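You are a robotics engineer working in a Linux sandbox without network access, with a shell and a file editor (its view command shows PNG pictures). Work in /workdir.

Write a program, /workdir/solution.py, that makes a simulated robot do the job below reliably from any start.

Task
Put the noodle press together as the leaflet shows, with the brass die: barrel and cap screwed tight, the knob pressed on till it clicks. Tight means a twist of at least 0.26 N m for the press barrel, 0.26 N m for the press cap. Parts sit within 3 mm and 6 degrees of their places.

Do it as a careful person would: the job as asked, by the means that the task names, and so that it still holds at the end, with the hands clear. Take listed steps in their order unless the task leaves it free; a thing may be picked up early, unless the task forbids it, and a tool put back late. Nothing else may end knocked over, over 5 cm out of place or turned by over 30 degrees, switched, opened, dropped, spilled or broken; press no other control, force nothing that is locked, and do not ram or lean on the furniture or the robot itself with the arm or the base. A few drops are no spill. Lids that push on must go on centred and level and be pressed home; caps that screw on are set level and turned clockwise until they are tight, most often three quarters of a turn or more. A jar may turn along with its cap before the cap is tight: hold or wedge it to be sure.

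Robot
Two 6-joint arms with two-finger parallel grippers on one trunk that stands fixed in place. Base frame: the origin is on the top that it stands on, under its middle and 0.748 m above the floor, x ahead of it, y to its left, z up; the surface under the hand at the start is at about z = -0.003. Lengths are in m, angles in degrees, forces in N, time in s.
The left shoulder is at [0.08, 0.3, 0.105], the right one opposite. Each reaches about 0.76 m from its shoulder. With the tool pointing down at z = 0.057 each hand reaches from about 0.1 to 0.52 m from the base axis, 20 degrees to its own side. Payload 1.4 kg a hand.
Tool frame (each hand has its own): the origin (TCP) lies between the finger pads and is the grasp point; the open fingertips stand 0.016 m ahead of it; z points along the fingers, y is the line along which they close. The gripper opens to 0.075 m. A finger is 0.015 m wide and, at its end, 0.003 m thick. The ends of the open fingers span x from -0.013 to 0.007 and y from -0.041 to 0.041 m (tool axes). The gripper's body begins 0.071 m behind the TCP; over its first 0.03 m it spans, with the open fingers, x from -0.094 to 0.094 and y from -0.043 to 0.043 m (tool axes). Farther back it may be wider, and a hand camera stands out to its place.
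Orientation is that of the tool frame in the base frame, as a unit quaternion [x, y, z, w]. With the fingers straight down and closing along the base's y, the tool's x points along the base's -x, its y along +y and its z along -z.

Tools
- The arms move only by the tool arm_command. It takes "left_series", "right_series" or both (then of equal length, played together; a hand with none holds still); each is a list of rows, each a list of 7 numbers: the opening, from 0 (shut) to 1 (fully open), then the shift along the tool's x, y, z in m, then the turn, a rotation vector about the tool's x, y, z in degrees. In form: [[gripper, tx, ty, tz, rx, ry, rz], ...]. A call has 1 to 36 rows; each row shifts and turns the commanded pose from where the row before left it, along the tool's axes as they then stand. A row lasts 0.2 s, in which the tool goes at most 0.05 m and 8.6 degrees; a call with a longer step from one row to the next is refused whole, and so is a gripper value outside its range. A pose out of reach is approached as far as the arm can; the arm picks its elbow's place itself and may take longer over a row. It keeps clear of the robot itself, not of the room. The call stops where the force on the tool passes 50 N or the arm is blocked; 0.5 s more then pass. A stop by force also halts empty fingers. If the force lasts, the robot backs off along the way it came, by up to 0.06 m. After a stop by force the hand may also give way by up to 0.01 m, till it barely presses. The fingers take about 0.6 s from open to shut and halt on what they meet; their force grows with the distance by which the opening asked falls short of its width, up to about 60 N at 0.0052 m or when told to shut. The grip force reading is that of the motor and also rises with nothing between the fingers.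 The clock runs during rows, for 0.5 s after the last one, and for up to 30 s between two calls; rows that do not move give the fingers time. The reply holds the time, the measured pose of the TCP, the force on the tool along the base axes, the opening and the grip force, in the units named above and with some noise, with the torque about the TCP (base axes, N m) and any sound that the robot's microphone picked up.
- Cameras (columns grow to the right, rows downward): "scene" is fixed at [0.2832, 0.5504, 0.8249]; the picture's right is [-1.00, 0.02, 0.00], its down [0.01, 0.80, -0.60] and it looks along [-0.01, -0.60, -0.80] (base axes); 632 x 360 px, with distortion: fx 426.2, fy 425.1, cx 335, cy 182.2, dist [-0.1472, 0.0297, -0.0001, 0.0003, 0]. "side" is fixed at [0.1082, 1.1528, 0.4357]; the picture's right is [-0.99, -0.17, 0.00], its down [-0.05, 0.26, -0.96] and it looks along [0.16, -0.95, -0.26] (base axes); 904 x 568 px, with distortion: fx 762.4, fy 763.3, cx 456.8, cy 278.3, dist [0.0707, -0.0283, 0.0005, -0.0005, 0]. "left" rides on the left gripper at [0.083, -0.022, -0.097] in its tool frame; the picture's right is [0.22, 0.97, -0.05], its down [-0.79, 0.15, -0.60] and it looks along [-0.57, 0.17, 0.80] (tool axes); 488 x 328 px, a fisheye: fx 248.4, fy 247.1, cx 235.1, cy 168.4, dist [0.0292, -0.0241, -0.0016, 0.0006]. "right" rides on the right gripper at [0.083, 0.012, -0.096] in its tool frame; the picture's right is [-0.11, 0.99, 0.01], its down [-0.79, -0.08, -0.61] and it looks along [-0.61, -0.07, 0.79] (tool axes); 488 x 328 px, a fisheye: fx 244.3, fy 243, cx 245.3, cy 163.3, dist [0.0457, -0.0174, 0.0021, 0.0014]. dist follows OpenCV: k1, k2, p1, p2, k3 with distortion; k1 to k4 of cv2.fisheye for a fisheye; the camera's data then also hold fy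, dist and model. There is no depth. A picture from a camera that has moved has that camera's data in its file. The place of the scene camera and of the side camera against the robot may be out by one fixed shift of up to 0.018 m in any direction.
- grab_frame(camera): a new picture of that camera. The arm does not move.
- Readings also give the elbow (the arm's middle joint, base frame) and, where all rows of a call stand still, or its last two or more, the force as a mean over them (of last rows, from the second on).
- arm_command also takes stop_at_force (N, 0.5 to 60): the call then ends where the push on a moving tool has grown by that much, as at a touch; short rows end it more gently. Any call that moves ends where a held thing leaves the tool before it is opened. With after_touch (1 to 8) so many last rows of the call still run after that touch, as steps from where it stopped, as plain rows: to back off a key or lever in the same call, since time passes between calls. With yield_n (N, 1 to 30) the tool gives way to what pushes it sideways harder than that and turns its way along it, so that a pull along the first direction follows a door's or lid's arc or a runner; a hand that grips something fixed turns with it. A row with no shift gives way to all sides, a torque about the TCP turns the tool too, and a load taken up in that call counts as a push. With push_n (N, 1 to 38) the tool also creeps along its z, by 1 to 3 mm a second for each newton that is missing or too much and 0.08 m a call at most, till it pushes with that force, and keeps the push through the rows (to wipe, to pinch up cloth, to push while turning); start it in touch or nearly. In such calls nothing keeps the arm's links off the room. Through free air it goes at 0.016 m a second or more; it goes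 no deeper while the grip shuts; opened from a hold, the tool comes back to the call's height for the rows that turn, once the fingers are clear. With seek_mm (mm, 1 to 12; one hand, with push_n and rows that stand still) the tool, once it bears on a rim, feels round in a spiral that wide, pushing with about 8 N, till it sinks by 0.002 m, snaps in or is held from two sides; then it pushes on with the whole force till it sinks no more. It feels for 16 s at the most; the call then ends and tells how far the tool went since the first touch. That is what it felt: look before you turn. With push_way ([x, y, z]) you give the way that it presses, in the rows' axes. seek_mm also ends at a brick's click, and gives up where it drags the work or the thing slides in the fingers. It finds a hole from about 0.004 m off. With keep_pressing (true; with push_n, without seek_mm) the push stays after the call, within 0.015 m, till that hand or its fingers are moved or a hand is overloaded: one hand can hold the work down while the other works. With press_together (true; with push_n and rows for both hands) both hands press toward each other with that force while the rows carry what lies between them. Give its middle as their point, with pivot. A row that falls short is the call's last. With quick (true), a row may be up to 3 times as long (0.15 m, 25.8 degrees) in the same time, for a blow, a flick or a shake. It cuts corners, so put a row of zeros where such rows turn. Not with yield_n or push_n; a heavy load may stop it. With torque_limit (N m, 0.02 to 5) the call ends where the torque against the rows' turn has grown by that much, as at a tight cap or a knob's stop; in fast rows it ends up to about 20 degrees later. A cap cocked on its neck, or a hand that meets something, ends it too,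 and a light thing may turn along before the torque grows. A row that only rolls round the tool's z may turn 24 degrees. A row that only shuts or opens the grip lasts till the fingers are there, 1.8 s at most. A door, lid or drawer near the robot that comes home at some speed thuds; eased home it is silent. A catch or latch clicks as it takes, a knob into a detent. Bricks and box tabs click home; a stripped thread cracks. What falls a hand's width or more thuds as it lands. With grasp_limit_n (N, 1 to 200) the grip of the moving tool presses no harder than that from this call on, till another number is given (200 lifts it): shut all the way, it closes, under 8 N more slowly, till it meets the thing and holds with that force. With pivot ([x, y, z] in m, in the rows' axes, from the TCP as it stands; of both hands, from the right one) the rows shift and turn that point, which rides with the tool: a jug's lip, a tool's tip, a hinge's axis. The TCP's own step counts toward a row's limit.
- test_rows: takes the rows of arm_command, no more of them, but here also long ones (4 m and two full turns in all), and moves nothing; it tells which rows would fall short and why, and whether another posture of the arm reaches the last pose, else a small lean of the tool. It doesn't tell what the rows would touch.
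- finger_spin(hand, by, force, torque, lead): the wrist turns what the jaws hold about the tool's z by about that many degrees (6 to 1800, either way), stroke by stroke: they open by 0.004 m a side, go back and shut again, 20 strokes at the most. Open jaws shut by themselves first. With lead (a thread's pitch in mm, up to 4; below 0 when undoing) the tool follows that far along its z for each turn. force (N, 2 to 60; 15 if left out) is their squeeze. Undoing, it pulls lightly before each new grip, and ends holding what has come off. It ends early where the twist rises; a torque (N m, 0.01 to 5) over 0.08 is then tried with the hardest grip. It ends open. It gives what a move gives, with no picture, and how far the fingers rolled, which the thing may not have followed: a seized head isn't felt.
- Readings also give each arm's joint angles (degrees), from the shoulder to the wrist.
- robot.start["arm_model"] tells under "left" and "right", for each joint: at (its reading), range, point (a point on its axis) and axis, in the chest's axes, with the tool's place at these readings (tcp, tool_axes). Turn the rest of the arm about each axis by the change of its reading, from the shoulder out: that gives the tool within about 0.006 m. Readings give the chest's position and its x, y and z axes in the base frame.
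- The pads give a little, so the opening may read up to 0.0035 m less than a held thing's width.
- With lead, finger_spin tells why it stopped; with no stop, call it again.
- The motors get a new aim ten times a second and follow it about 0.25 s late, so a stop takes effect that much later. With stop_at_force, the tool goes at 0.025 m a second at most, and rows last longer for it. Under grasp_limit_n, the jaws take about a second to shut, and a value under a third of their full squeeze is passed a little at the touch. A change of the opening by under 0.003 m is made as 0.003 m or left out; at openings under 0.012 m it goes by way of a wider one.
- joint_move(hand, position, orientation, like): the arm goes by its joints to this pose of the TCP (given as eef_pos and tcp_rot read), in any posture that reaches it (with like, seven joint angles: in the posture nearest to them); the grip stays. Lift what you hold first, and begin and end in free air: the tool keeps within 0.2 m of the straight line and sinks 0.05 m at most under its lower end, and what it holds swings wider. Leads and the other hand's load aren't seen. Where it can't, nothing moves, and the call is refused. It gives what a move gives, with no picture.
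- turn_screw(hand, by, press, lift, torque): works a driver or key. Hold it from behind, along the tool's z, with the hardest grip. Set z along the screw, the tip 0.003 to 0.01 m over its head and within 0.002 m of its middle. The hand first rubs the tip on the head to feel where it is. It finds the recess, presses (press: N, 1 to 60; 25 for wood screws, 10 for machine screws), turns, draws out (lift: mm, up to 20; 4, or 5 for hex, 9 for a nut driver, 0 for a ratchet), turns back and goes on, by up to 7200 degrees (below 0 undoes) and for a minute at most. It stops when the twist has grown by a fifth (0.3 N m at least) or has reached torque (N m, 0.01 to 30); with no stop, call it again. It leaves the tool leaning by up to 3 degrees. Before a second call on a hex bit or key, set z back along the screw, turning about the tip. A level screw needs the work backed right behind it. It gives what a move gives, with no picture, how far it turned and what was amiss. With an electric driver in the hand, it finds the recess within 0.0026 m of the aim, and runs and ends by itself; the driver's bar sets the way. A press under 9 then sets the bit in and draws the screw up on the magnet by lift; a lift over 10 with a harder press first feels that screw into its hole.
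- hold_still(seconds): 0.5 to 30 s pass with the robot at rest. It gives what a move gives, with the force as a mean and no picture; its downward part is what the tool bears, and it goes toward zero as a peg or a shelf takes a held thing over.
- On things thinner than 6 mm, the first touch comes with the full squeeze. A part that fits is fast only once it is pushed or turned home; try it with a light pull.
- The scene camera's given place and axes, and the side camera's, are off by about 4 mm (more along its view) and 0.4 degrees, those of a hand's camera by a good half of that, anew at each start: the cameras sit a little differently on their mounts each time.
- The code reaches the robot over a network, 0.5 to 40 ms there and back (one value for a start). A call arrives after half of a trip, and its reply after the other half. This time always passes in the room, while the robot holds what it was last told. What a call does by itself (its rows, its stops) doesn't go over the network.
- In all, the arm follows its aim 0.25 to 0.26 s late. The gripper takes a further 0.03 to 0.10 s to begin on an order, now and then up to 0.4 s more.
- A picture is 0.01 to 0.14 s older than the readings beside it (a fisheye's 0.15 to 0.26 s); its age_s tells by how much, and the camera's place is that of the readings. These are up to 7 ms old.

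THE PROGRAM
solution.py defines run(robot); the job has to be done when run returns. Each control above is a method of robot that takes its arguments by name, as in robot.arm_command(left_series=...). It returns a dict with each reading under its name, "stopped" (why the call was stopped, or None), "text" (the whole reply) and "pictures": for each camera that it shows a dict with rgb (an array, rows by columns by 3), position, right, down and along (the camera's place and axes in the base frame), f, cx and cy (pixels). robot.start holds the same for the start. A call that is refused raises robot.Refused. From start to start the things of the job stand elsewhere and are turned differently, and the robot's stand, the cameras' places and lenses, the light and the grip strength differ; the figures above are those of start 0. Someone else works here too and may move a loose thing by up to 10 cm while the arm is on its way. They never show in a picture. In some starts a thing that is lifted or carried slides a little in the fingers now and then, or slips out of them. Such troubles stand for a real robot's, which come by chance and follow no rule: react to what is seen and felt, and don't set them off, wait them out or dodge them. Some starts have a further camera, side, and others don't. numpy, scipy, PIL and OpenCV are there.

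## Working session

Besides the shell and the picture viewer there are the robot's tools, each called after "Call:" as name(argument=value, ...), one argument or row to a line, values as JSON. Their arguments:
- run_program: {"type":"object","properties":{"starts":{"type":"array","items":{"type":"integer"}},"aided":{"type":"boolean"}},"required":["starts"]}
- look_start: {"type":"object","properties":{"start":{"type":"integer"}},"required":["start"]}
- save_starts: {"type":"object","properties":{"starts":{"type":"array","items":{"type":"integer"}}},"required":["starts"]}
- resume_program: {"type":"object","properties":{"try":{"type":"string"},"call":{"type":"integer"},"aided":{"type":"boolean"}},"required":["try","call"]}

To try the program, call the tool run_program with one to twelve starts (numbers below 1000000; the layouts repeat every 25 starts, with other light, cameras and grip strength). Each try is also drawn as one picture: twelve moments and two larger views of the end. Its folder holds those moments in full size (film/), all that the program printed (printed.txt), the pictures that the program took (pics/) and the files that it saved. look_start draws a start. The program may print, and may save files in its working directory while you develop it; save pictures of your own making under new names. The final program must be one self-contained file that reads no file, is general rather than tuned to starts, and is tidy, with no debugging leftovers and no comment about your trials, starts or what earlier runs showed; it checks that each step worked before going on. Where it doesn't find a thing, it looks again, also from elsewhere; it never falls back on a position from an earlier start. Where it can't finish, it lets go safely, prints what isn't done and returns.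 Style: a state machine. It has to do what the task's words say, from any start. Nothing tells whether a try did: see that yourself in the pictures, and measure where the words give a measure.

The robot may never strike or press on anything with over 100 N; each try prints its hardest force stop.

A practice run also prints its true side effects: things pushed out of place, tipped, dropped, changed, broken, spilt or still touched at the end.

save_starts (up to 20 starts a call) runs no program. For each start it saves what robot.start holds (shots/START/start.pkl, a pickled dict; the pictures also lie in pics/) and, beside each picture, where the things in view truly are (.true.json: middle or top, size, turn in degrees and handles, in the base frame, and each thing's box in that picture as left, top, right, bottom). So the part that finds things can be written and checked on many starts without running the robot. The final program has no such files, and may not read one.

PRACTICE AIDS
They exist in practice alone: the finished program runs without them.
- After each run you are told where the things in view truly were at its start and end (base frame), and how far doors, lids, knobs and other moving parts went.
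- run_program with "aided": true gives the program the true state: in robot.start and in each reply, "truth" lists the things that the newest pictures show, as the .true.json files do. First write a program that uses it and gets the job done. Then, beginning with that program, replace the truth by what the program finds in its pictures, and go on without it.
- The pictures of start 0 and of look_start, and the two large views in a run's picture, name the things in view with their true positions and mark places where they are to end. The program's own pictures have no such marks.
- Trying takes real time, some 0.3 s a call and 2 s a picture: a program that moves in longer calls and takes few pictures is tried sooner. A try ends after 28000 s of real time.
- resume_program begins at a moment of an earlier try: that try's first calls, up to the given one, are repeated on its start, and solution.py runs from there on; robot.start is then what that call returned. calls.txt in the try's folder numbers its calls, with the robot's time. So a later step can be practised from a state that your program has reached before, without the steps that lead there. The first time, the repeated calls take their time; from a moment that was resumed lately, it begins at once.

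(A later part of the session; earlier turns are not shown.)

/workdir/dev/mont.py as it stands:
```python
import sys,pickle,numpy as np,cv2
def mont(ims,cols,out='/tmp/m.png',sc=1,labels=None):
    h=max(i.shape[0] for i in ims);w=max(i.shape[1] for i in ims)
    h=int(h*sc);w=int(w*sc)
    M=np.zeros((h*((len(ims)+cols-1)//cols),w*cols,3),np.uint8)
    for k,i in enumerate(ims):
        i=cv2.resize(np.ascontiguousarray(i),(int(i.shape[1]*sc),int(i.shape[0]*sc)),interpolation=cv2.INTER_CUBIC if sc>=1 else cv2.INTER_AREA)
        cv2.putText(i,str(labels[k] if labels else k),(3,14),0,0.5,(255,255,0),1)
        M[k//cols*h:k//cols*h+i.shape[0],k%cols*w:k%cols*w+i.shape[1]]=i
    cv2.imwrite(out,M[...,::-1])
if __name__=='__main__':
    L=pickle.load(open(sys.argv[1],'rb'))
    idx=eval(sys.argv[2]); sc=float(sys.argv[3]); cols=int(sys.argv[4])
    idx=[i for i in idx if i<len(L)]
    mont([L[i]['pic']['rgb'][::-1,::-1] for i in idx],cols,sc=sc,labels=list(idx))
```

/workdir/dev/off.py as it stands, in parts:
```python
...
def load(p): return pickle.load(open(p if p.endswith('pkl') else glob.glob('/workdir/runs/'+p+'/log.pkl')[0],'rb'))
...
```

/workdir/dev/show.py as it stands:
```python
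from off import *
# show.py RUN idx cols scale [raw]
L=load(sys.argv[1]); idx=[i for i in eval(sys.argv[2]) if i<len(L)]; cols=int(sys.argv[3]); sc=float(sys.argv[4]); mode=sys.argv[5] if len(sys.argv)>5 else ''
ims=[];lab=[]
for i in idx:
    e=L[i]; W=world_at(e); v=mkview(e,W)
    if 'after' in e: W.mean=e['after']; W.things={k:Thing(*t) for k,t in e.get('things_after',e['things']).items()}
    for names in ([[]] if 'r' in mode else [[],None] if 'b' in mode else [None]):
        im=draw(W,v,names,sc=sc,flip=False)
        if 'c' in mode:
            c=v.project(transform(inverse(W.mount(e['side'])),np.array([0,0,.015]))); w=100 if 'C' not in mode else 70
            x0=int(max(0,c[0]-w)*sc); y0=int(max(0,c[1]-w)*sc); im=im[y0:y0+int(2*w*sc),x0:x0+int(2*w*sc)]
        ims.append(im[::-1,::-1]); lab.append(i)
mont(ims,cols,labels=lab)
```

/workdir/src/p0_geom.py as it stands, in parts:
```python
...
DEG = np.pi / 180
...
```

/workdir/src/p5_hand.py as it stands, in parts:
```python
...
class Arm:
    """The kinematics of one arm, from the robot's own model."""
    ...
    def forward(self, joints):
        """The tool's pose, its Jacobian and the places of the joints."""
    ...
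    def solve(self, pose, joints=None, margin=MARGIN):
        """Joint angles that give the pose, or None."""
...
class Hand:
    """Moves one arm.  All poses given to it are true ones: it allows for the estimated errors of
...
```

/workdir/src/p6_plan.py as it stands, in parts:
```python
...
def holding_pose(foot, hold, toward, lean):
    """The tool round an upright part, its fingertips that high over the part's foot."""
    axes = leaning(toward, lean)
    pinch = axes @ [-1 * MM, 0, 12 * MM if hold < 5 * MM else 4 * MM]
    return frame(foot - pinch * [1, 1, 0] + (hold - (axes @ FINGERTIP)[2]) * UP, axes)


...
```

Call:
run_program(
  starts=[0,6,10],
  aided=true,
)

```text
start 0: the program ran to its end; ended at 1667 s after 1238 calls; force stops 0; side effects: press cap was dropped, not set down; picture: runs/014_start0/film.png
truly, at the start (base frame, m): press stand middle [0.387, 0.027, 0.044], turned -3.0 degrees; brass die middle [0.268, 0.261, 0.005], turned -5.0 degrees; press piston middle [0.384, -0.203, 0.064], turned 63.0 degrees; press barrel middle [0.404, 0.291, 0.046], turned -70.0 degrees; press cap middle [0.218, -0.188, 0.011], turned 75.0 degrees; wooden knob middle [0.287, -0.322, 0.02], turned 139.0 degrees; blue tray middle [0.361, 0.317, 0.003], turned -95.0 degrees; blue tray middle [0.327, -0.284, 0.003], turned -92.0 degrees; star die middle [0.294, 0.363, 0.005], turned 175.0 degrees; noodle press leaflet middle [0.64, 0.081, 0.13], turned -96.0 degrees
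truly, at the end (base frame, m): press stand middle [0.369, 0.049, 0.044], turned -7.0 degrees; brass die middle [0.236, 0.331, 0.005], turned -5.0 degrees; press piston middle [0.272, 0.162, 0.009], turned 68.0 degrees; press barrel middle [0.466, -0.08, 0.023], turned -165.0 degrees; press cap middle [0.478, 0.047, 0.007], turned 89.0 degrees; wooden knob middle [0.263, -0.027, 0.016], turned -168.0 degrees; star die middle [0.294, 0.363, 0.005], turned 175.0 degrees; blue tray middle [0.327, -0.284, 0.003], turned -92.0 degrees; blue tray middle [0.361, 0.318, 0.003], turned -95.0 degrees; noodle press leaflet middle [0.64, 0.081, 0.13], turned -95.0 degrees

   pic95 fingers:1.00/1.0 knob:0.92/1.0[ 0.4  0.5 -0.2] size 0.967
   pic96 fingers:1.00/1.0 knob:0.92/1.0[ 0.1 -0.  -0.3] size 0.967
   miss [-0.09 -0.02 -1.1  -0.24 -0.02 -0.74] [-0.2  0.7  2.9]
   gap 42.1 42.15508754510111 28.1
   pic97 knob:0.89/0.8[0.  0.3 0.4] size 0.967
   inhand [-0.02  0.33 -0.52  0.07 -0.28 -0.12] 42.1
   pic98 knob:0.93/0.7[ 0.1  0.2 -0. ] stand:0.38/0.3[0. 0. 0.] size 0.967
   pic99 knob:0.90/0.7[-0.  0. -0.] stand:0.22/0.2[0. 0. 0.] size 0.967
   pic100 knob:0.92/0.8[ 0. -0.  0.] stand:0.26/0.2[0. 0. 0.] size 0.967
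   rel [ -6.51   0.36 232.28   0.17   0.34] ([0.363, 0.051, 0.24], [0.221, 0.259], -135.0, 1) ([0.369, 0.049, 0.044], [-0.003, 0.092], -7.0, 0)
       [ -5.9   1.1 232.4] 1.2
       [ -5.7   1.6 231.4] 3.7
       [ -4.9   1.4 230.3] 4.7
       [ -5.5   1.  228.4] 4.2
       [ -5.2   0.6 227.5] 5.0
       [ -5.5   0.7 226. ] 3.7
       [ -5.6   1.2 225.4] 4.0
       [ -6.3   1.  223.7] 3.0
       [ -5.8   0.4 222. ] 4.3
       [ -5.4   1.2 221. ] 3.1
       [ -4.9   0.7 219. ] 3.9
       [ -5.3   0.7 218.9] 3.8
       [ -6.1   1.3 217.8] 3.9
       [ -5.7   0.8 216.1] 3.8
       [ -5.5   0.7 215.3] 3.8
   touch False [ -5.53   0.18 206.58   0.23   0.34] [3.8 5.2 3.5]
   pic101 knob:0.93/0.8[ 0. -0.  0.] stand:0.36/0.2[0. 0. 0.] size 0.967
   rel [ -5.65   0.3  206.5    0.05   0.24] ([0.364, 0.051, 0.215], [0.197, 0.234], -135.0, 1)
5 [-10.83  -5.76 199.57   1.3    1.46] [3.8 4.5 4. ] ([0.359, 0.046, 0.209], [0.189, 0.228], -135.0, 3)
10 [-20.5  -15.41 193.52   3.41   3.87] [-1.7 -1.6 -1.2] ([0.351, 0.036, 0.204], [0.183, 0.224], -135.0, 6)
15 [-30.7  -26.76 183.75   6.05   6.74] [-2.7 -4.3 -5.1] ([0.342, 0.026, 0.194], [0.172, 0.216], -135.0, 10)
20 [-39.69 -37.77 176.42   8.38   9.21] [-2.9 -4.  -3.9] ([0.334, 0.017, 0.186], [0.163, 0.209], -135.0, 13)
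25 [-48.69 -47.42 170.76  10.43  11.48] [-0.5  0.8  1.7] ([0.326, 0.008, 0.18], [0.156, 0.205], -135.0, 16)
30 [-58.7  -59.39 165.    12.98  14.34] [-0.7 -1.4 -1. ] ([0.317, -0.003, 0.174], [0.149, 0.199], -135.0, 20)
35 [-69.24 -70.73 160.48  15.17  16.8 ] [ 1.2 -0.2  1.1] ([0.308, -0.013, 0.169], [0.143, 0.195], -136.0, 24)
40 [-79.71 -81.73 157.15  17.28  19.05] [-1.9 -1.7 -0.7] ([0.299, -0.024, 0.166], [0.139, 0.193], -136.0, 27)
   KEY heard thud
   pic102 fingers:0.95/1.0 stand:0.69/0.6[ 2. -0.  0.] size 0.968
   left at [ -0.06   0.01 211.1   -0.15   0.01] ([0.263, -0.027, 0.016], [-0.017, 0.048], -168.0, 64) ([0.369, 0.049, 0.044], [-0.003, 0.092], -7.0, 0)

start 6: the program ran to its end; ended at 675 s after 562 calls; force stops 0; side effects: none; picture: runs/014_start6/film.png
truly, at the start (base frame, m): press stand middle [0.299, 0.289, 0.043], turned -167.0 degrees; brass die middle [0.152, 0.498, 0.005], turned -75.0 degrees; press piston middle [0.338, 0.071, 0.063], turned -161.0 degrees; press barrel middle [0.261, 0.568, 0.046], turned -35.0 degrees; press cap middle [0.181, 0.106, 0.011], turned -89.0 degrees; wooden knob middle [0.25, 0.082, 0.019], turned 154.0 degrees; noodle press leaflet middle [0.525, 0.338, 0.13], turned -84.0 degrees; blue tray middle [0.26, 0.005, 0.003], turned -85.0 degrees; blue tray middle [0.219, 0.588, 0.003], turned -91.0 degrees; star die middle [0.149, 0.629, 0.005], turned 179.0 degrees
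truly, at the end (base frame, m): press stand middle [0.3, 0.287, 0.043], turned -171.0 degrees; brass die middle [0.299, 0.287, 0.089], turned -178.0 degrees; press piston middle [0.287, 0.287, 0.155], turned -127.0 degrees; press barrel middle [0.3, 0.287, 0.125], turned -158.0 degrees; press cap middle [0.188, 0.089, 0.011], turned -88.0 degrees; wooden knob middle [0.316, 0.292, 0.015], turned -35.0 degrees; noodle press leaflet middle [0.525, 0.338, 0.13], turned -84.0 degrees; blue tray middle [0.26, 0.005, 0.003], turned -85.0 degrees; blue tray middle [0.219, 0.588, 0.003], turned -91.0 degrees; star die middle [0.149, 0.629, 0.005], turned 179.0 degrees
 -0.39 171.82  -0.59   0.75] ([0.188, 0.089, 0.011], [0.001, 0.02], -88.0, 0) ([0.301, 0.288, 0.043], [-0.003, 0.09], -171.0, 0)
== knob left 0.013000000000000001 0.0 28.0 call 504
   pic65 fingers:0.96/1.0 knob:0.95/1.0[ 0.1 -0.2  0. ] size 0.955
   pic66 fingers:0.99/1.0 knob:0.90/1.0[-0.2 -0.2 -0.1] size 0.955
   pic67 fingers:0.99/1.0 knob:0.89/1.0[ 0.3  0.1 -0.3] size 0.955
   miss [ 0.58  0.82 -0.34 -0.14 -0.04  0.19] [-0.3  0.3  2.2]
   gap 41.5 41.64676961173286 26.0
   pic68 knob:0.96/0.7[ 0.1 -0.4  0.7] size 0.956
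   inhand [-0.42 -0.27 -0.53 -0.19 -0.55  0.15] 41.5
   pic69 knob:0.90/0.7[ 0.3 -0.1 -0.1] stand:0.61/0.4[-0.   0.6 -0. ] size 0.956
   pic70 knob:0.85/0.7[ 0.1 -0.  -0. ] stand:0.40/0.2[0. 0. 0.] size 0.956
   pic71 knob:0.91/0.7[ 0. -0.  0.] stand:0.41/0.2[0. 0. 0.] size 0.956
   rel [ 12.53  -3.3  233.03   0.12   0.05] ([0.315, 0.286, 0.239], [0.22, 0.257], -159.0, 1) ([0.301, 0.288, 0.043], [-0.003, 0.09], -171.0, 0)
       [ 12.   -3.3 231.9] 2.7
       [ 12.5  -3.7 230.9] 2.9
       [ 12.6  -4.5 229.2] 2.9
       [ 13.4  -4.1 228.3] 4.1
       [ 14.7  -3.7 228.4] 6.0
       [ 15.5  -3.8 228.4] 6.3
       [ 15.7  -3.7 228.5] 6.3
   touch True [ 15.74  -3.68 228.47  -1.79   0.25] [ 1.3 -0.5  6.3]
   pic72 knob:0.89/0.7[0. 0. 0.] stand:0.50/0.2[0. 0. 0.] size 0.956
   rel [ 15.83  -3.7  228.45  -1.84   0.15] ([0.318, 0.285, 0.235], [0.216, 0.253], -159.0, 1)
5 [ 16.36  -4.72 228.13  -2.05   0.1 ] [-1.7 -0.1  4.9] ([0.318, 0.285, 0.235], [0.216, 0.254], -159.0, 1)
10 [ 14.26  -3.34 226.23  -1.29  -0.06] [0.4 0.  9.4] ([0.316, 0.286, 0.234], [0.213, 0.254], -159.0, 4)
15 [ -4.42  -1.78 217.12   3.27  -0.39] [ 0.1 -1.3  3.6] ([0.297, 0.287, 0.226], [0.196, 0.255], -155.0, 30)
20 [ -4.83  -2.03 216.15   3.49  -0.52] [2.7 0.1 5.7] ([0.297, 0.287, 0.225], [0.195, 0.255], -155.0, 30)
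25 [ -5.71  -1.69 215.06   3.81  -0.53] [1.8 0.2 6.5] ([0.297, 0.287, 0.225], [0.194, 0.255], -154.0, 33)
30 [ -5.5   -1.52 213.16   4.07  -0.67] [ 4.3 -0.9  6.8] ([0.298, 0.287, 0.223], [0.192, 0.255], -153.0, 36)
35 [ -6.27  -1.08 211.32   4.6   -0.69] [ 6.4 -0.1  7. ] ([0.297, 0.287, 0.222], [0.19, 0.254], -151.0, 40)
40 [-18.55  -1.84 203.88   7.1   -0.34] [ 5.2 -2.7  4.2] ([0.285, 0.286, 0.217], [0.183, 0.251], -138.0, 61)
   KEY heard thud
   pic73 fingers:0.94/1.0 stand:0.57/0.5[-0.2 -0.1  0.1] size 0.956
   left at [  0.12  -0.32 212.86   0.3   -0.88] ([0.316, 0.292, 0.015], [-0.003, 0.033], -35.0, 180) ([0.3, 0.287, 0.043], [-0.003, 0.09], -171.0, 0)

start 10: the program ran to its end; ended at 980 s after 788 calls; force stops 0; side effects: none; picture: runs/014_start10/film.png
truly, at the start (base frame, m): press stand middle [0.425, 0.195, 0.043], turned -14.0 degrees; brass die middle [0.356, 0.474, 0.003], turned -2.0 degrees; press piston middle [0.361, -0.061, 0.063], turned -135.0 degrees; press barrel middle [0.497, 0.469, 0.045], turned 146.0 degrees; press cap middle [0.222, -0.046, 0.009], turned 107.0 degrees; wooden knob middle [0.218, 0.043, 0.018], turned 130.0 degrees; star die middle [0.384, 0.572, 0.003], turned 164.0 degrees; blue tray middle [0.44, 0.514, 0.001], turned -106.0 degrees; blue tray middle [0.296, -0.1, 0.001], turned -109.0 degrees
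truly, at the end (base frame, m): press stand middle [0.422, 0.201, 0.043], turned -50.0 degrees; brass die middle [0.423, 0.2, 0.09], turned -84.0 degrees; press piston middle [0.423, 0.2, 0.158], turned -108.0 degrees; press barrel middle [0.422, 0.201, 0.127], turned 102.0 degrees; press cap middle [0.422, 0.201, 0.173], turned 177.0 degrees; wooden knob middle [0.423, 0.2, 0.227], turned 174.0 degrees; noodle press leaflet middle [0.698, 0.224, 0.128], turned -107.0 degrees; blue tray middle [0.44, 0.514, 0.001], turned -106.0 degrees; blue tray middle [0.296, -0.1, 0.001], turned -109.0 degrees; star die middle [0.384, 0.572, 0.003], turned 164.0 degrees
.99/1.0 knob:0.94/1.0[ 0.1 -0.4 -0.5] size 0.983
   pic76 fingers:1.00/1.0 knob:0.96/1.0[-0.1 -0.3 -0.3] size 0.984
   miss [-0.21 -0.93  1.19 -0.32  0.27 -0.36] [0.5 0.7 3.8]
   gap 42.8 42.88626691916425 29.4
   pic77 knob:0.95/0.7[-0.7  0.1  1.2] size 0.984
   inhand [-0.78 -0.29 -1.04  0.46  0.84 -0.23] 42.8
   pic78 knob:0.94/0.7[-0.1 -0.   0. ] stand:0.64/0.3[-0.2  0.3  0. ] size 0.984
   pic79 knob:0.96/0.7[-0. -0.  0.] stand:0.72/0.1[0.1 0.2 0.2] size 0.985
   pic80 knob:0.95/0.7[ 0. -0. -0.] stand:0.70/0.2[-0.1 -0.2  0.2] size 0.985
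   rel [  0.95  -1.23 232.99  -0.12   0.15] ([0.425, 0.2, 0.245], [0.225, 0.264], 174.0, 1) ([0.422, 0.201, 0.043], [-0.005, 0.091], -50.0, 0)
       [  0.6  -0.  231.9] 3.3
       [ -0.3  -1.3 230.2] 3.4
       [ -0.3  -1.3 229.1] 3.9
       [ -0.1  -1.1 227.8] 2.4
       [  0.1  -1.6 227.7] 0.1
       [ -0.7  -1.  226.6] 4.9
       [ -0.7  -1.3 226.5] 5.4
       [ -0.8  -1.2 225.2] 3.1
       [ -0.9  -0.7 223.5] 3.2
       [ -0.9  -1.2 221.6] 3.8
       [ -0.7  -0.3 221.3] 3.6
       [ -0.7  -1.  219.5] 2.8
       [ -0.5  -0.8 217. ] 3.9
       [ -0.6  -1.2 216.9] 5.0
       [ -0.7  -1.3 216.4] 5.5
       [ -0.8  -1.4 216.2] 7.2
   touch True [ -0.35  -0.66 215.67   0.13   0.08] [-0.5  0.   8.9]
   pic81 knob:0.97/0.7[-0.1  0.   0. ] stand:0.78/0.2[ 0.1 -0.1  0.1] size 0.985
   rel [ -0.47  -0.95 215.87   0.18   0.19] ([0.423, 0.2, 0.228], [0.209, 0.247], 174.0, 1)
5 [ -0.75  -0.09 215.15   0.36   0.12] [-1.3  0.1 12.3] ([0.423, 0.2, 0.228], [0.209, 0.247], 174.0, 1)
10 [ -0.99   0.52 214.45   0.43  -0.07] [-5.4  2.  11.3] ([0.423, 0.2, 0.228], [0.209, 0.247], 174.0, 1)
15 [ -1.63   0.08 212.93   0.53  -0.2 ] [-2.2  1.4 19.3] ([0.423, 0.2, 0.228], [0.209, 0.247], 174.0, 1)
20 [ -2.96   2.33 210.64   1.44  -0.59] [-2.1 -0.3 18.4] ([0.423, 0.2, 0.228], [0.209, 0.247], 174.0, 1)
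25 [ -4.04   2.29 208.79   1.81  -0.71] [-1.1 -0.8 18. ] ([0.423, 0.2, 0.228], [0.209, 0.247], 174.0, 1)
   KEY heard snap
30 [ -5.05   2.98 206.23   2.29  -0.85] [ 2.4 -0.6 21.7] ([0.422, 0.2, 0.227], [0.208, 0.246], 174.0, 0)
35 [ -5.02   3.82 205.3    2.64  -1.07] [ 1.1 -1.3 21.7] ([0.422, 0.2, 0.227], [0.208, 0.246], 174.0, 0)
40 [ -5.35   4.02 204.75   3.1   -1.28] [-0.4 -1.4 22.6] ([0.423, 0.2, 0.227], [0.208, 0.246], 174.0, 0)
   pic82 fingers:0.97/1.0 stand:0.78/0.4[-0.5  1.   0. ] size 0.985
   left at [ -0.19  -0.71 214.61  -0.18  -0.29] ([0.423, 0.2, 0.227], [0.208, 0.246], 174.0, 0) ([0.422, 0.201, 0.043], [-0.005, 0.091], -50.0, 0)
```

```bash
cd /workdir/runs; echo S10; sed -n '/^stroke 0/,/== knob/p' 014_start10/printed.txt | tr -s ' ' | grep -v '^ pic' | grep -v '^ \[' | cut -c1-125 | awk '/^stroke/{s=$0;next}{print}' | tail -52; echo S6;  sed -n '/== cap/,/^stroke/p' 014_start6/printed.txt | tr -s ' ' | grep -v '^ \['| cut -c1-130 | head -14; head -5 014_start0/printed.txt
```

```text
S10
 120 [ 1.1 1.4 -0.4 0.7 -0.3 1.8] [ 4.3 -2.6 12.1] [0.07, 0.62, 0.1] ([0.086, 0.178], -10.0, 0) -15.0
 120 [ 0.9 2.3 -1.5 1.1 -0.2 1.4] [-4.8 -1.6 5.9] [0.12, -0.07, 0.09] ([0.085, 0.177], -128.0, 0) -15.0
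 120 [ 1.2 2.5 -2.2 1.1 -0.2 0.7] [-6.7 -1.1 3.6] [0.05, -0.48, 0.09] ([0.085, 0.177], 111.0, 0) -15.0
 120 [ 0.5 2.7 -1.9 1. -0.2 1.7] [-3.7 -0.3 4.2] [0.07, 0.3, 0.08] ([0.084, 0.176], -8.0, 0) -15.0
 120 [ 1.3 3. -3.1 0.8 -0.2 1.5] [-2.3 -0.8 5.1] [0.13, 0.49, 0.07] ([0.083, 0.176], -127.0, 0) -15.0
 120 [ 1.4 3.6 -2.3 1.5 -0.2 1.3] [-3.8 -0.9 2.9] [0.2, 0.08, 0.08] ([0.083, 0.175], 113.0, 0) -15.0
 120 [ 1.7 3.7 -2.3 1.5 -0.1 1.2] [-4.3 -2.6 4.5] [0.3, -0.05, 0.08] ([0.082, 0.174], -6.0, 0) -15.0
 120 [ 2. 3.7 -4.3 1.5 -0.4 0.8] [-5.2 -1. 0.4] [0.22, -0.14, 0.08] ([0.082, 0.174], -127.0, 0) -15.0
 80 [ 0.6 1.5 -2.4 0.7 -0.2 2.3] [-2.8 3.1 0.8] [-0.53, -0.06, 0.24] ([0.081, 0.173], 154.0, 0) -15.0
 90 [ 1.2 0. -2.5 0.5 -0.5 3. ] [-2.2 1.4 2.2] [-0.22, 0.48, 0.35] ([0.081, 0.173], 145.0, 0) -17.0
 100 [ 1.8 1.2 -2.7 0.7 -0.3 3.8] [-3.4 0.5 1.6] [-0.03, -0.05, 0.58] ([0.081, 0.173], 136.0, 0) -17.0
 110 [ 0.7 1.5 -2.6 1. -0.2 3.6] [-3.4 -0.3 1.6] [-0.03, 0.05, 0.57] ([0.081, 0.173], 125.0, 0) -27.0
 120 [ 1.3 3.2 -2.4 1.5 -0.1 3.6] [-3.7 -0.5 1.5] [0.02, 0.03, 0.59] ([0.081, 0.173], 116.0, 0) -37.0
 10 [-1.6 1. -2.6 -0.1 -0.1 4.1] [ 1.7 -0.8 9.7] [-0.05, -0.37, 0.61] ([0.081, 0.173], 111.0, 0) -41.0
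 left at [-0.44 -0.81 86.75 -0.18 -0.09] ([0.425, 0.194, 0.127], [0.081, 0.173], 111.0, 0) ([0.425, 0.194, 0.043], [-0.005, 0
== piston left 0.084 0.0 36.0 call 366
 miss [ 0.11 0.62 -1.44 0.11 0.06 0.46] [-0.5 0.9 1.8]
 gap 8.8 9.02623360716769 33.7
 inhand [-0.94 -0.39 -0.14 -0.25 0.05 0.26] 8.8
 rel [ 0.28 -2.47 188.27 0.17 0.27] ([0.426, 0.193, 0.246], [0.182, 0.31], -101.0, 1) ([0.425, 0.194, 0.043], [-0.005, 0.091]
 touch True [ 0.23 -1.16 158.45 -0.44 0.32] [ 4.7 -2.2 2.6]
 rel [ 1.63 -1.35 157.58 -0.51 0.5 ] ([0.425, 0.194, 0.216], [0.152, 0.28], -101.0, 1)
 left at [ -0.12 -0.77 100.1 -0.01 -0.4 ] ([0.426, 0.194, 0.158], [0.094, 0.221], -99.0, 0) ([0.425, 0.194, 0.043], [-0.005, 
== cap left 0.0015 0.0 29.999999999999996 call 422
 miss [-0.81 -0.22 -0.89 0.05 0.87 0.03] [0.9 0.9 2.5]
 gap 55.1 54.80277317228181 30.0
 inhand [ 0.04 -0.19 -0.41 0.26 0.01 -0.08] 55.1
 rel [ 1.74 -1.21 232.73 -0.03 -0.01] ([0.425, 0.194, 0.237], [0.226, 0.247], 157.0, 0) ([0.425, 0.194, 0.043], [-0.005, 0.09
 touch True [ 2.57 -2.24 201.23 -1.01 0.3 ] [ 4.1 -0.6 4.9]
 rel [ 1.9 -2.09 200.91 -1.57 0.53] ([0.426, 0.193, 0.205], [0.194, 0.216], 157.0, 2)
 left at [ 0.15 -0.85 175.05 0.71 -0.27] ([0.425, 0.194, 0.179], [0.169, 0.189], 157.0, 0) ([0.425, 0.194, 0.043], [-0.005, 0
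 110 [-0.3 1.2 -0.5 0. 0.2 1.8] [-2.8 -0.5 11.4] [-0.07, 0.35, 0.1] ([0.168, 0.188], 48.0, 0) -41.0
 110 [-0.3 2.6 0. 0.8 0.4 1.5] [-2.2 -1.1 5.4] [-0.15, 0.3, 0.08] ([0.168, 0.188], -61.0, 0) -41.0
 100 [ 0.3 2. -0.8 0.7 -0.2 1.5] [-2.8 -2.8 5. ] [-0.04, 0.26, 0.09] ([0.167, 0.187], -160.0, 0) -41.0
 110 [ 0.4 3. -2. 1.5 -0. 0. ] [-7.5 -1.1 0.8] [-0.23, -0.84, 0.06] ([0.167, 0.187], 89.0, 0) -41.0
 110 [ 0.6 1.9 -1.2 0.4 0. 1.4] [-3.5 -3.5 4.2] [0.15, 0.06, 0.03] ([0.166, 0.186], -21.0, 0) -41.0
 110 [-0.2 2.5 -2.3 0.5 0.3 1.3] [-3.4 -0.6 4.3] [-0.14, 0.07, 0.11] ([0.165, 0.186], -131.0, 0) -41.0
 110 [ 0.5 3.4 -3. 1.4 0.1 0.5] [-4.2 -1.6 0. ] [-0.02, -0.4, 0.09] ([0.165, 0.185], 118.0, 0) -41.0
 110 [ 0.8 2.7 -2.2 1.1 0.1 2.2] [-2.4 -2.5 0.9] [-0.15, 0.3, 0.04] ([0.164, 0.184], 10.0, 0) -41.0
 110 [ 0.5 3. -1.9 0.8 0.4 2.2] [-1.4 -1.2 1.9] [-0.27, 0.63, 0.07] ([0.164, 0.184], -98.0, 0) -41.0
 70 [ 0.2 2.6 -3.1 0.3 -0. 2.1] [ 3.5 -2.3 4.7] [-0.06, 0.08, 0.22] ([0.163, 0.183], -166.0, 0) -41.0
 80 [-0.2 2.9 -3.3 0.5 0.4 3.4] [-3.1 -2.5 1.5] [0.03, -0.18, 0.54] ([0.163, 0.183], -175.0, 0) -42.0
 90 [-2.9 7.3 -3.1 1.5 1.2 4.7] [-4.6 -1.6 4.4] [0.07, -0.17, 0.76] ([0.163, 0.183], 177.0, 0) -50.0
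 left at [ 0.04 -0.15 169.21 0.5 0.54] ([0.422, 0.201, 0.173], [0.163, 0.183], 177.0, 0) ([0.422, 0.201, 0.043], [-0.005, 0.0
== knob left 0.013000000000000001 0.0 32.0 call 719
S6
== cap left 0.0015 29.99999999999999 26.0 call 443
 pic54 fingers:0.99/1.0 cap:0.86/1.0[ 0.2 -1.1 -1. ] size 0.954
 pic55 fingers:1.00/1.0 cap:0.81/1.0[ 0.1 -0. -0.2] size 0.954
 pic56 fingers:0.99/1.0 cap:0.78/1.0[ 0.1 -0.2 -0.3] size 0.954
 miss [-0.48 -0.93 0.5 0.43 0.04 0.25] [-1.3 0. 2.3]
 gap 53.6 53.25480813735405 26.5
 pic57 cap:0.91/0.7[-0.2 -0.1 0.5] size 0.955
 inhand [-0.09 -0.23 -0.53 -0.16 -0.26 0.16] 53.6
 STOP stopped in row 4 (left hand): the held thing left the tool; the commanded pose is now the measured one
 KEY stopped in row 4 (left hand) the held thing left the tool; the commanded pose is now the measured one
 pic58 cap:0.04/0.6[0. 0. 0.] stand:0.84/0.7[ 0.3 0.1 -0.3] size 0.955
 pic59 cap:0.12/0.7[0. 0. 0.] stand:0.85/0.3[-0.5 -0.2 0.5] size 0.955
 pic60 cap:0.24/0.7[0. 0. 0.] stand:0.83/0.3[-0.7 0. 0.4] size 0.955
 rel [ 11.33 -2.71 233.07 -0.3 0.16] ([0.188, 0.089, 0.011], [0.001, 0.02], -88.0, 0) ([0.301, 0.288, 0.043], [-0.003, 0.09], -171
{'stand': True, 'barrel': True, 'piston': True, 'cap': True, 'knob': True, 'die': True} 0.9654242603596328
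== die left 0.001 29.99999999999999 12.0 call 30
   pic14 fingers:0.93/1.0 die:0.85/1.0[ 0.2 -0.   0.1] size 0.967
   pic15 fingers:0.93/1.0 die:0.15/1.0[0. 0. 0.] size 0.967
   pic16 fingers:0.89/1.0 die:0.19/1.0[0. 0. 0.] size 0.967
```

View /workdir/runs/014_start10/film.png

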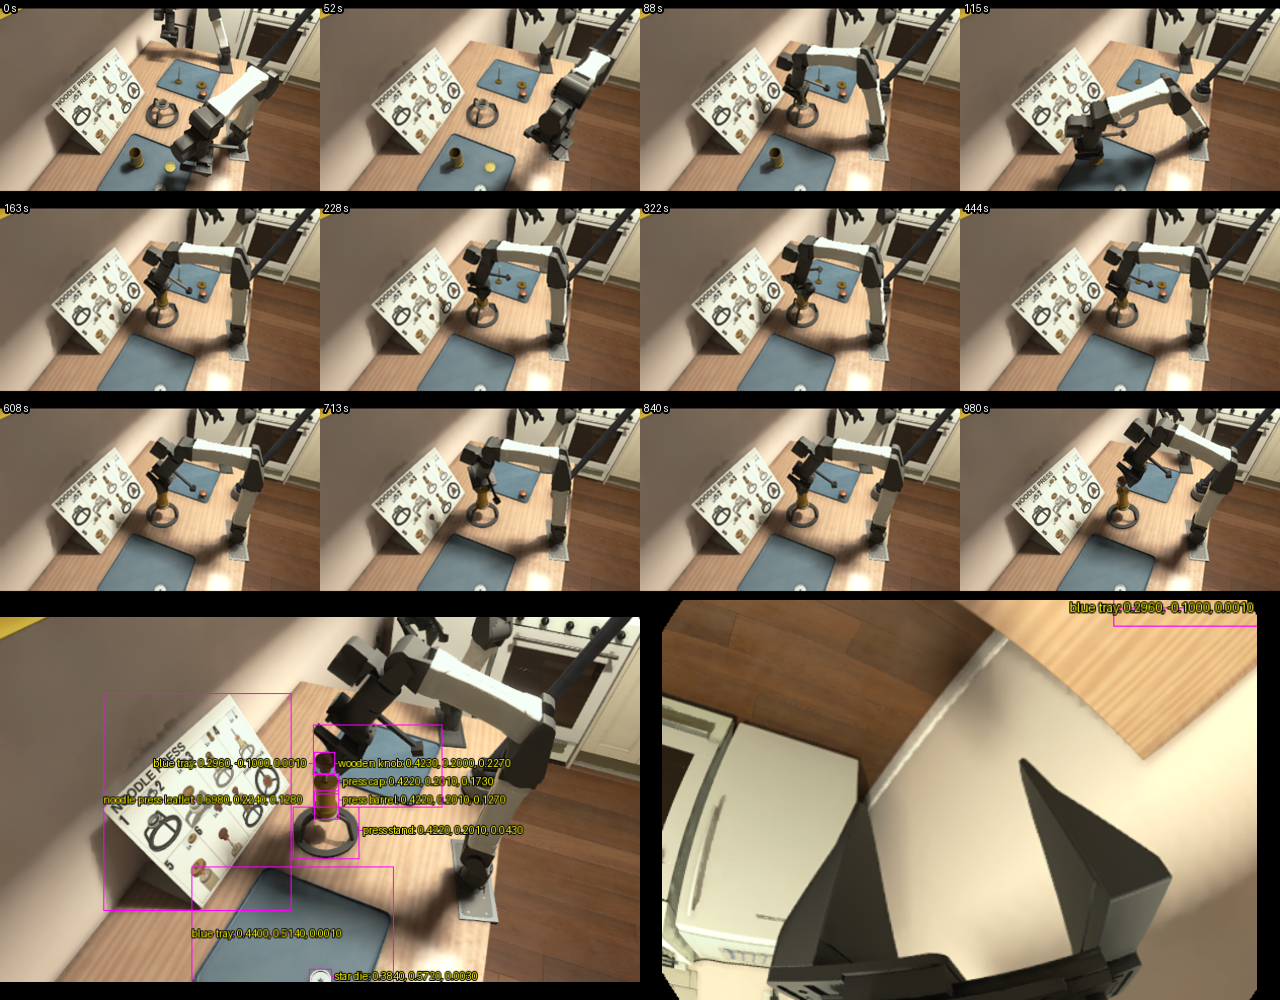

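```bash
cd /workdir/dev; cat > t6.py <<'EOF'
from off import *
st=pickle.load(open('../shots/0/start.pkl','rb')); A=Arm(st['arm_model']['left'],np.array(st['chest position']))
print(A.low/DEG,A.high/DEG)
for r in (.23,.30,.37,.44,.50):
    o=f'r={r} '
    for lean in (20,26,32,38,44,52,60):
        T=holding_pose(A.foot+[r,0,.215],.013,0,lean*DEG); q=A.solve(T)
        if q is None: o+=f'| {lean}: ----- '; continue
        J=A.forward(q)[1]; o+=f'| {lean}:'
        for phi in (0,6,12):
            b=J.T@np.r_[np.tan(phi*DEG),0,-1,0,0,0]/Hand.STIFFNESS
            F=np.min(np.where(b>0,A.high-q,A.low-q)/(b+1e-12*np.sign(b+1e-20))+1e9*(abs(b)<1e-6)); o+=' %d'%min(F,99)
        o+=' '
    print(o)
EOF
python3 t6.py; python3 show.py 014_start10 "52,53,59,61,62,63,80,81" 4 2 c
```

```text
[-148.  -88.    2.  -88.    2. -118.] [173. 118. 175.  88. 178. 118.]
r=0.23 | 20: -2581991635554 34 99 | 26: -2581976744679 42 99 | 32: -2581959206139 45 71 | 38: -2581938522725 47 63 | 44: -2581914128924 48 60 | 52: -2581874651102 50 58 | 60: -2581826342398 52 58 
r=0.3 | 20: -2582031089559 52 99 | 26: -2582022864278 57 99 | 32: -2582013644151 59 94 | 38: -2582003361139 60 81 | 44: -2581991999101 62 76 | 52: -2581975207215 64 74 | 60: -2581956804658 66 74 
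r=0.37 | 20: ----- | 26: -2582049645439 49 99 | 32: -2582043969649 61 96 | 38: -2582037840806 65 88 | 44: -2582031294195 68 85 | 52: -2582022033518 72 83 | 60: -2582012379947 76 84 
r=0.44 | 20: ----- | 26: ----- | 32: -2582063304841 43 68 | 38: -2582059238832 60 80 | 44: -2582054987204 68 84 | 52: -2582049129110 74 86 | 60: -2582043230664 80 89 
r=0.5 | 20: ----- | 26: ----- | 32: ----- | 38: -2582072022195 35 48 | 44: -2582068897050 58 72 | 52: -2582064656504 71 82 | 60: -2582060461907 79 88 
```

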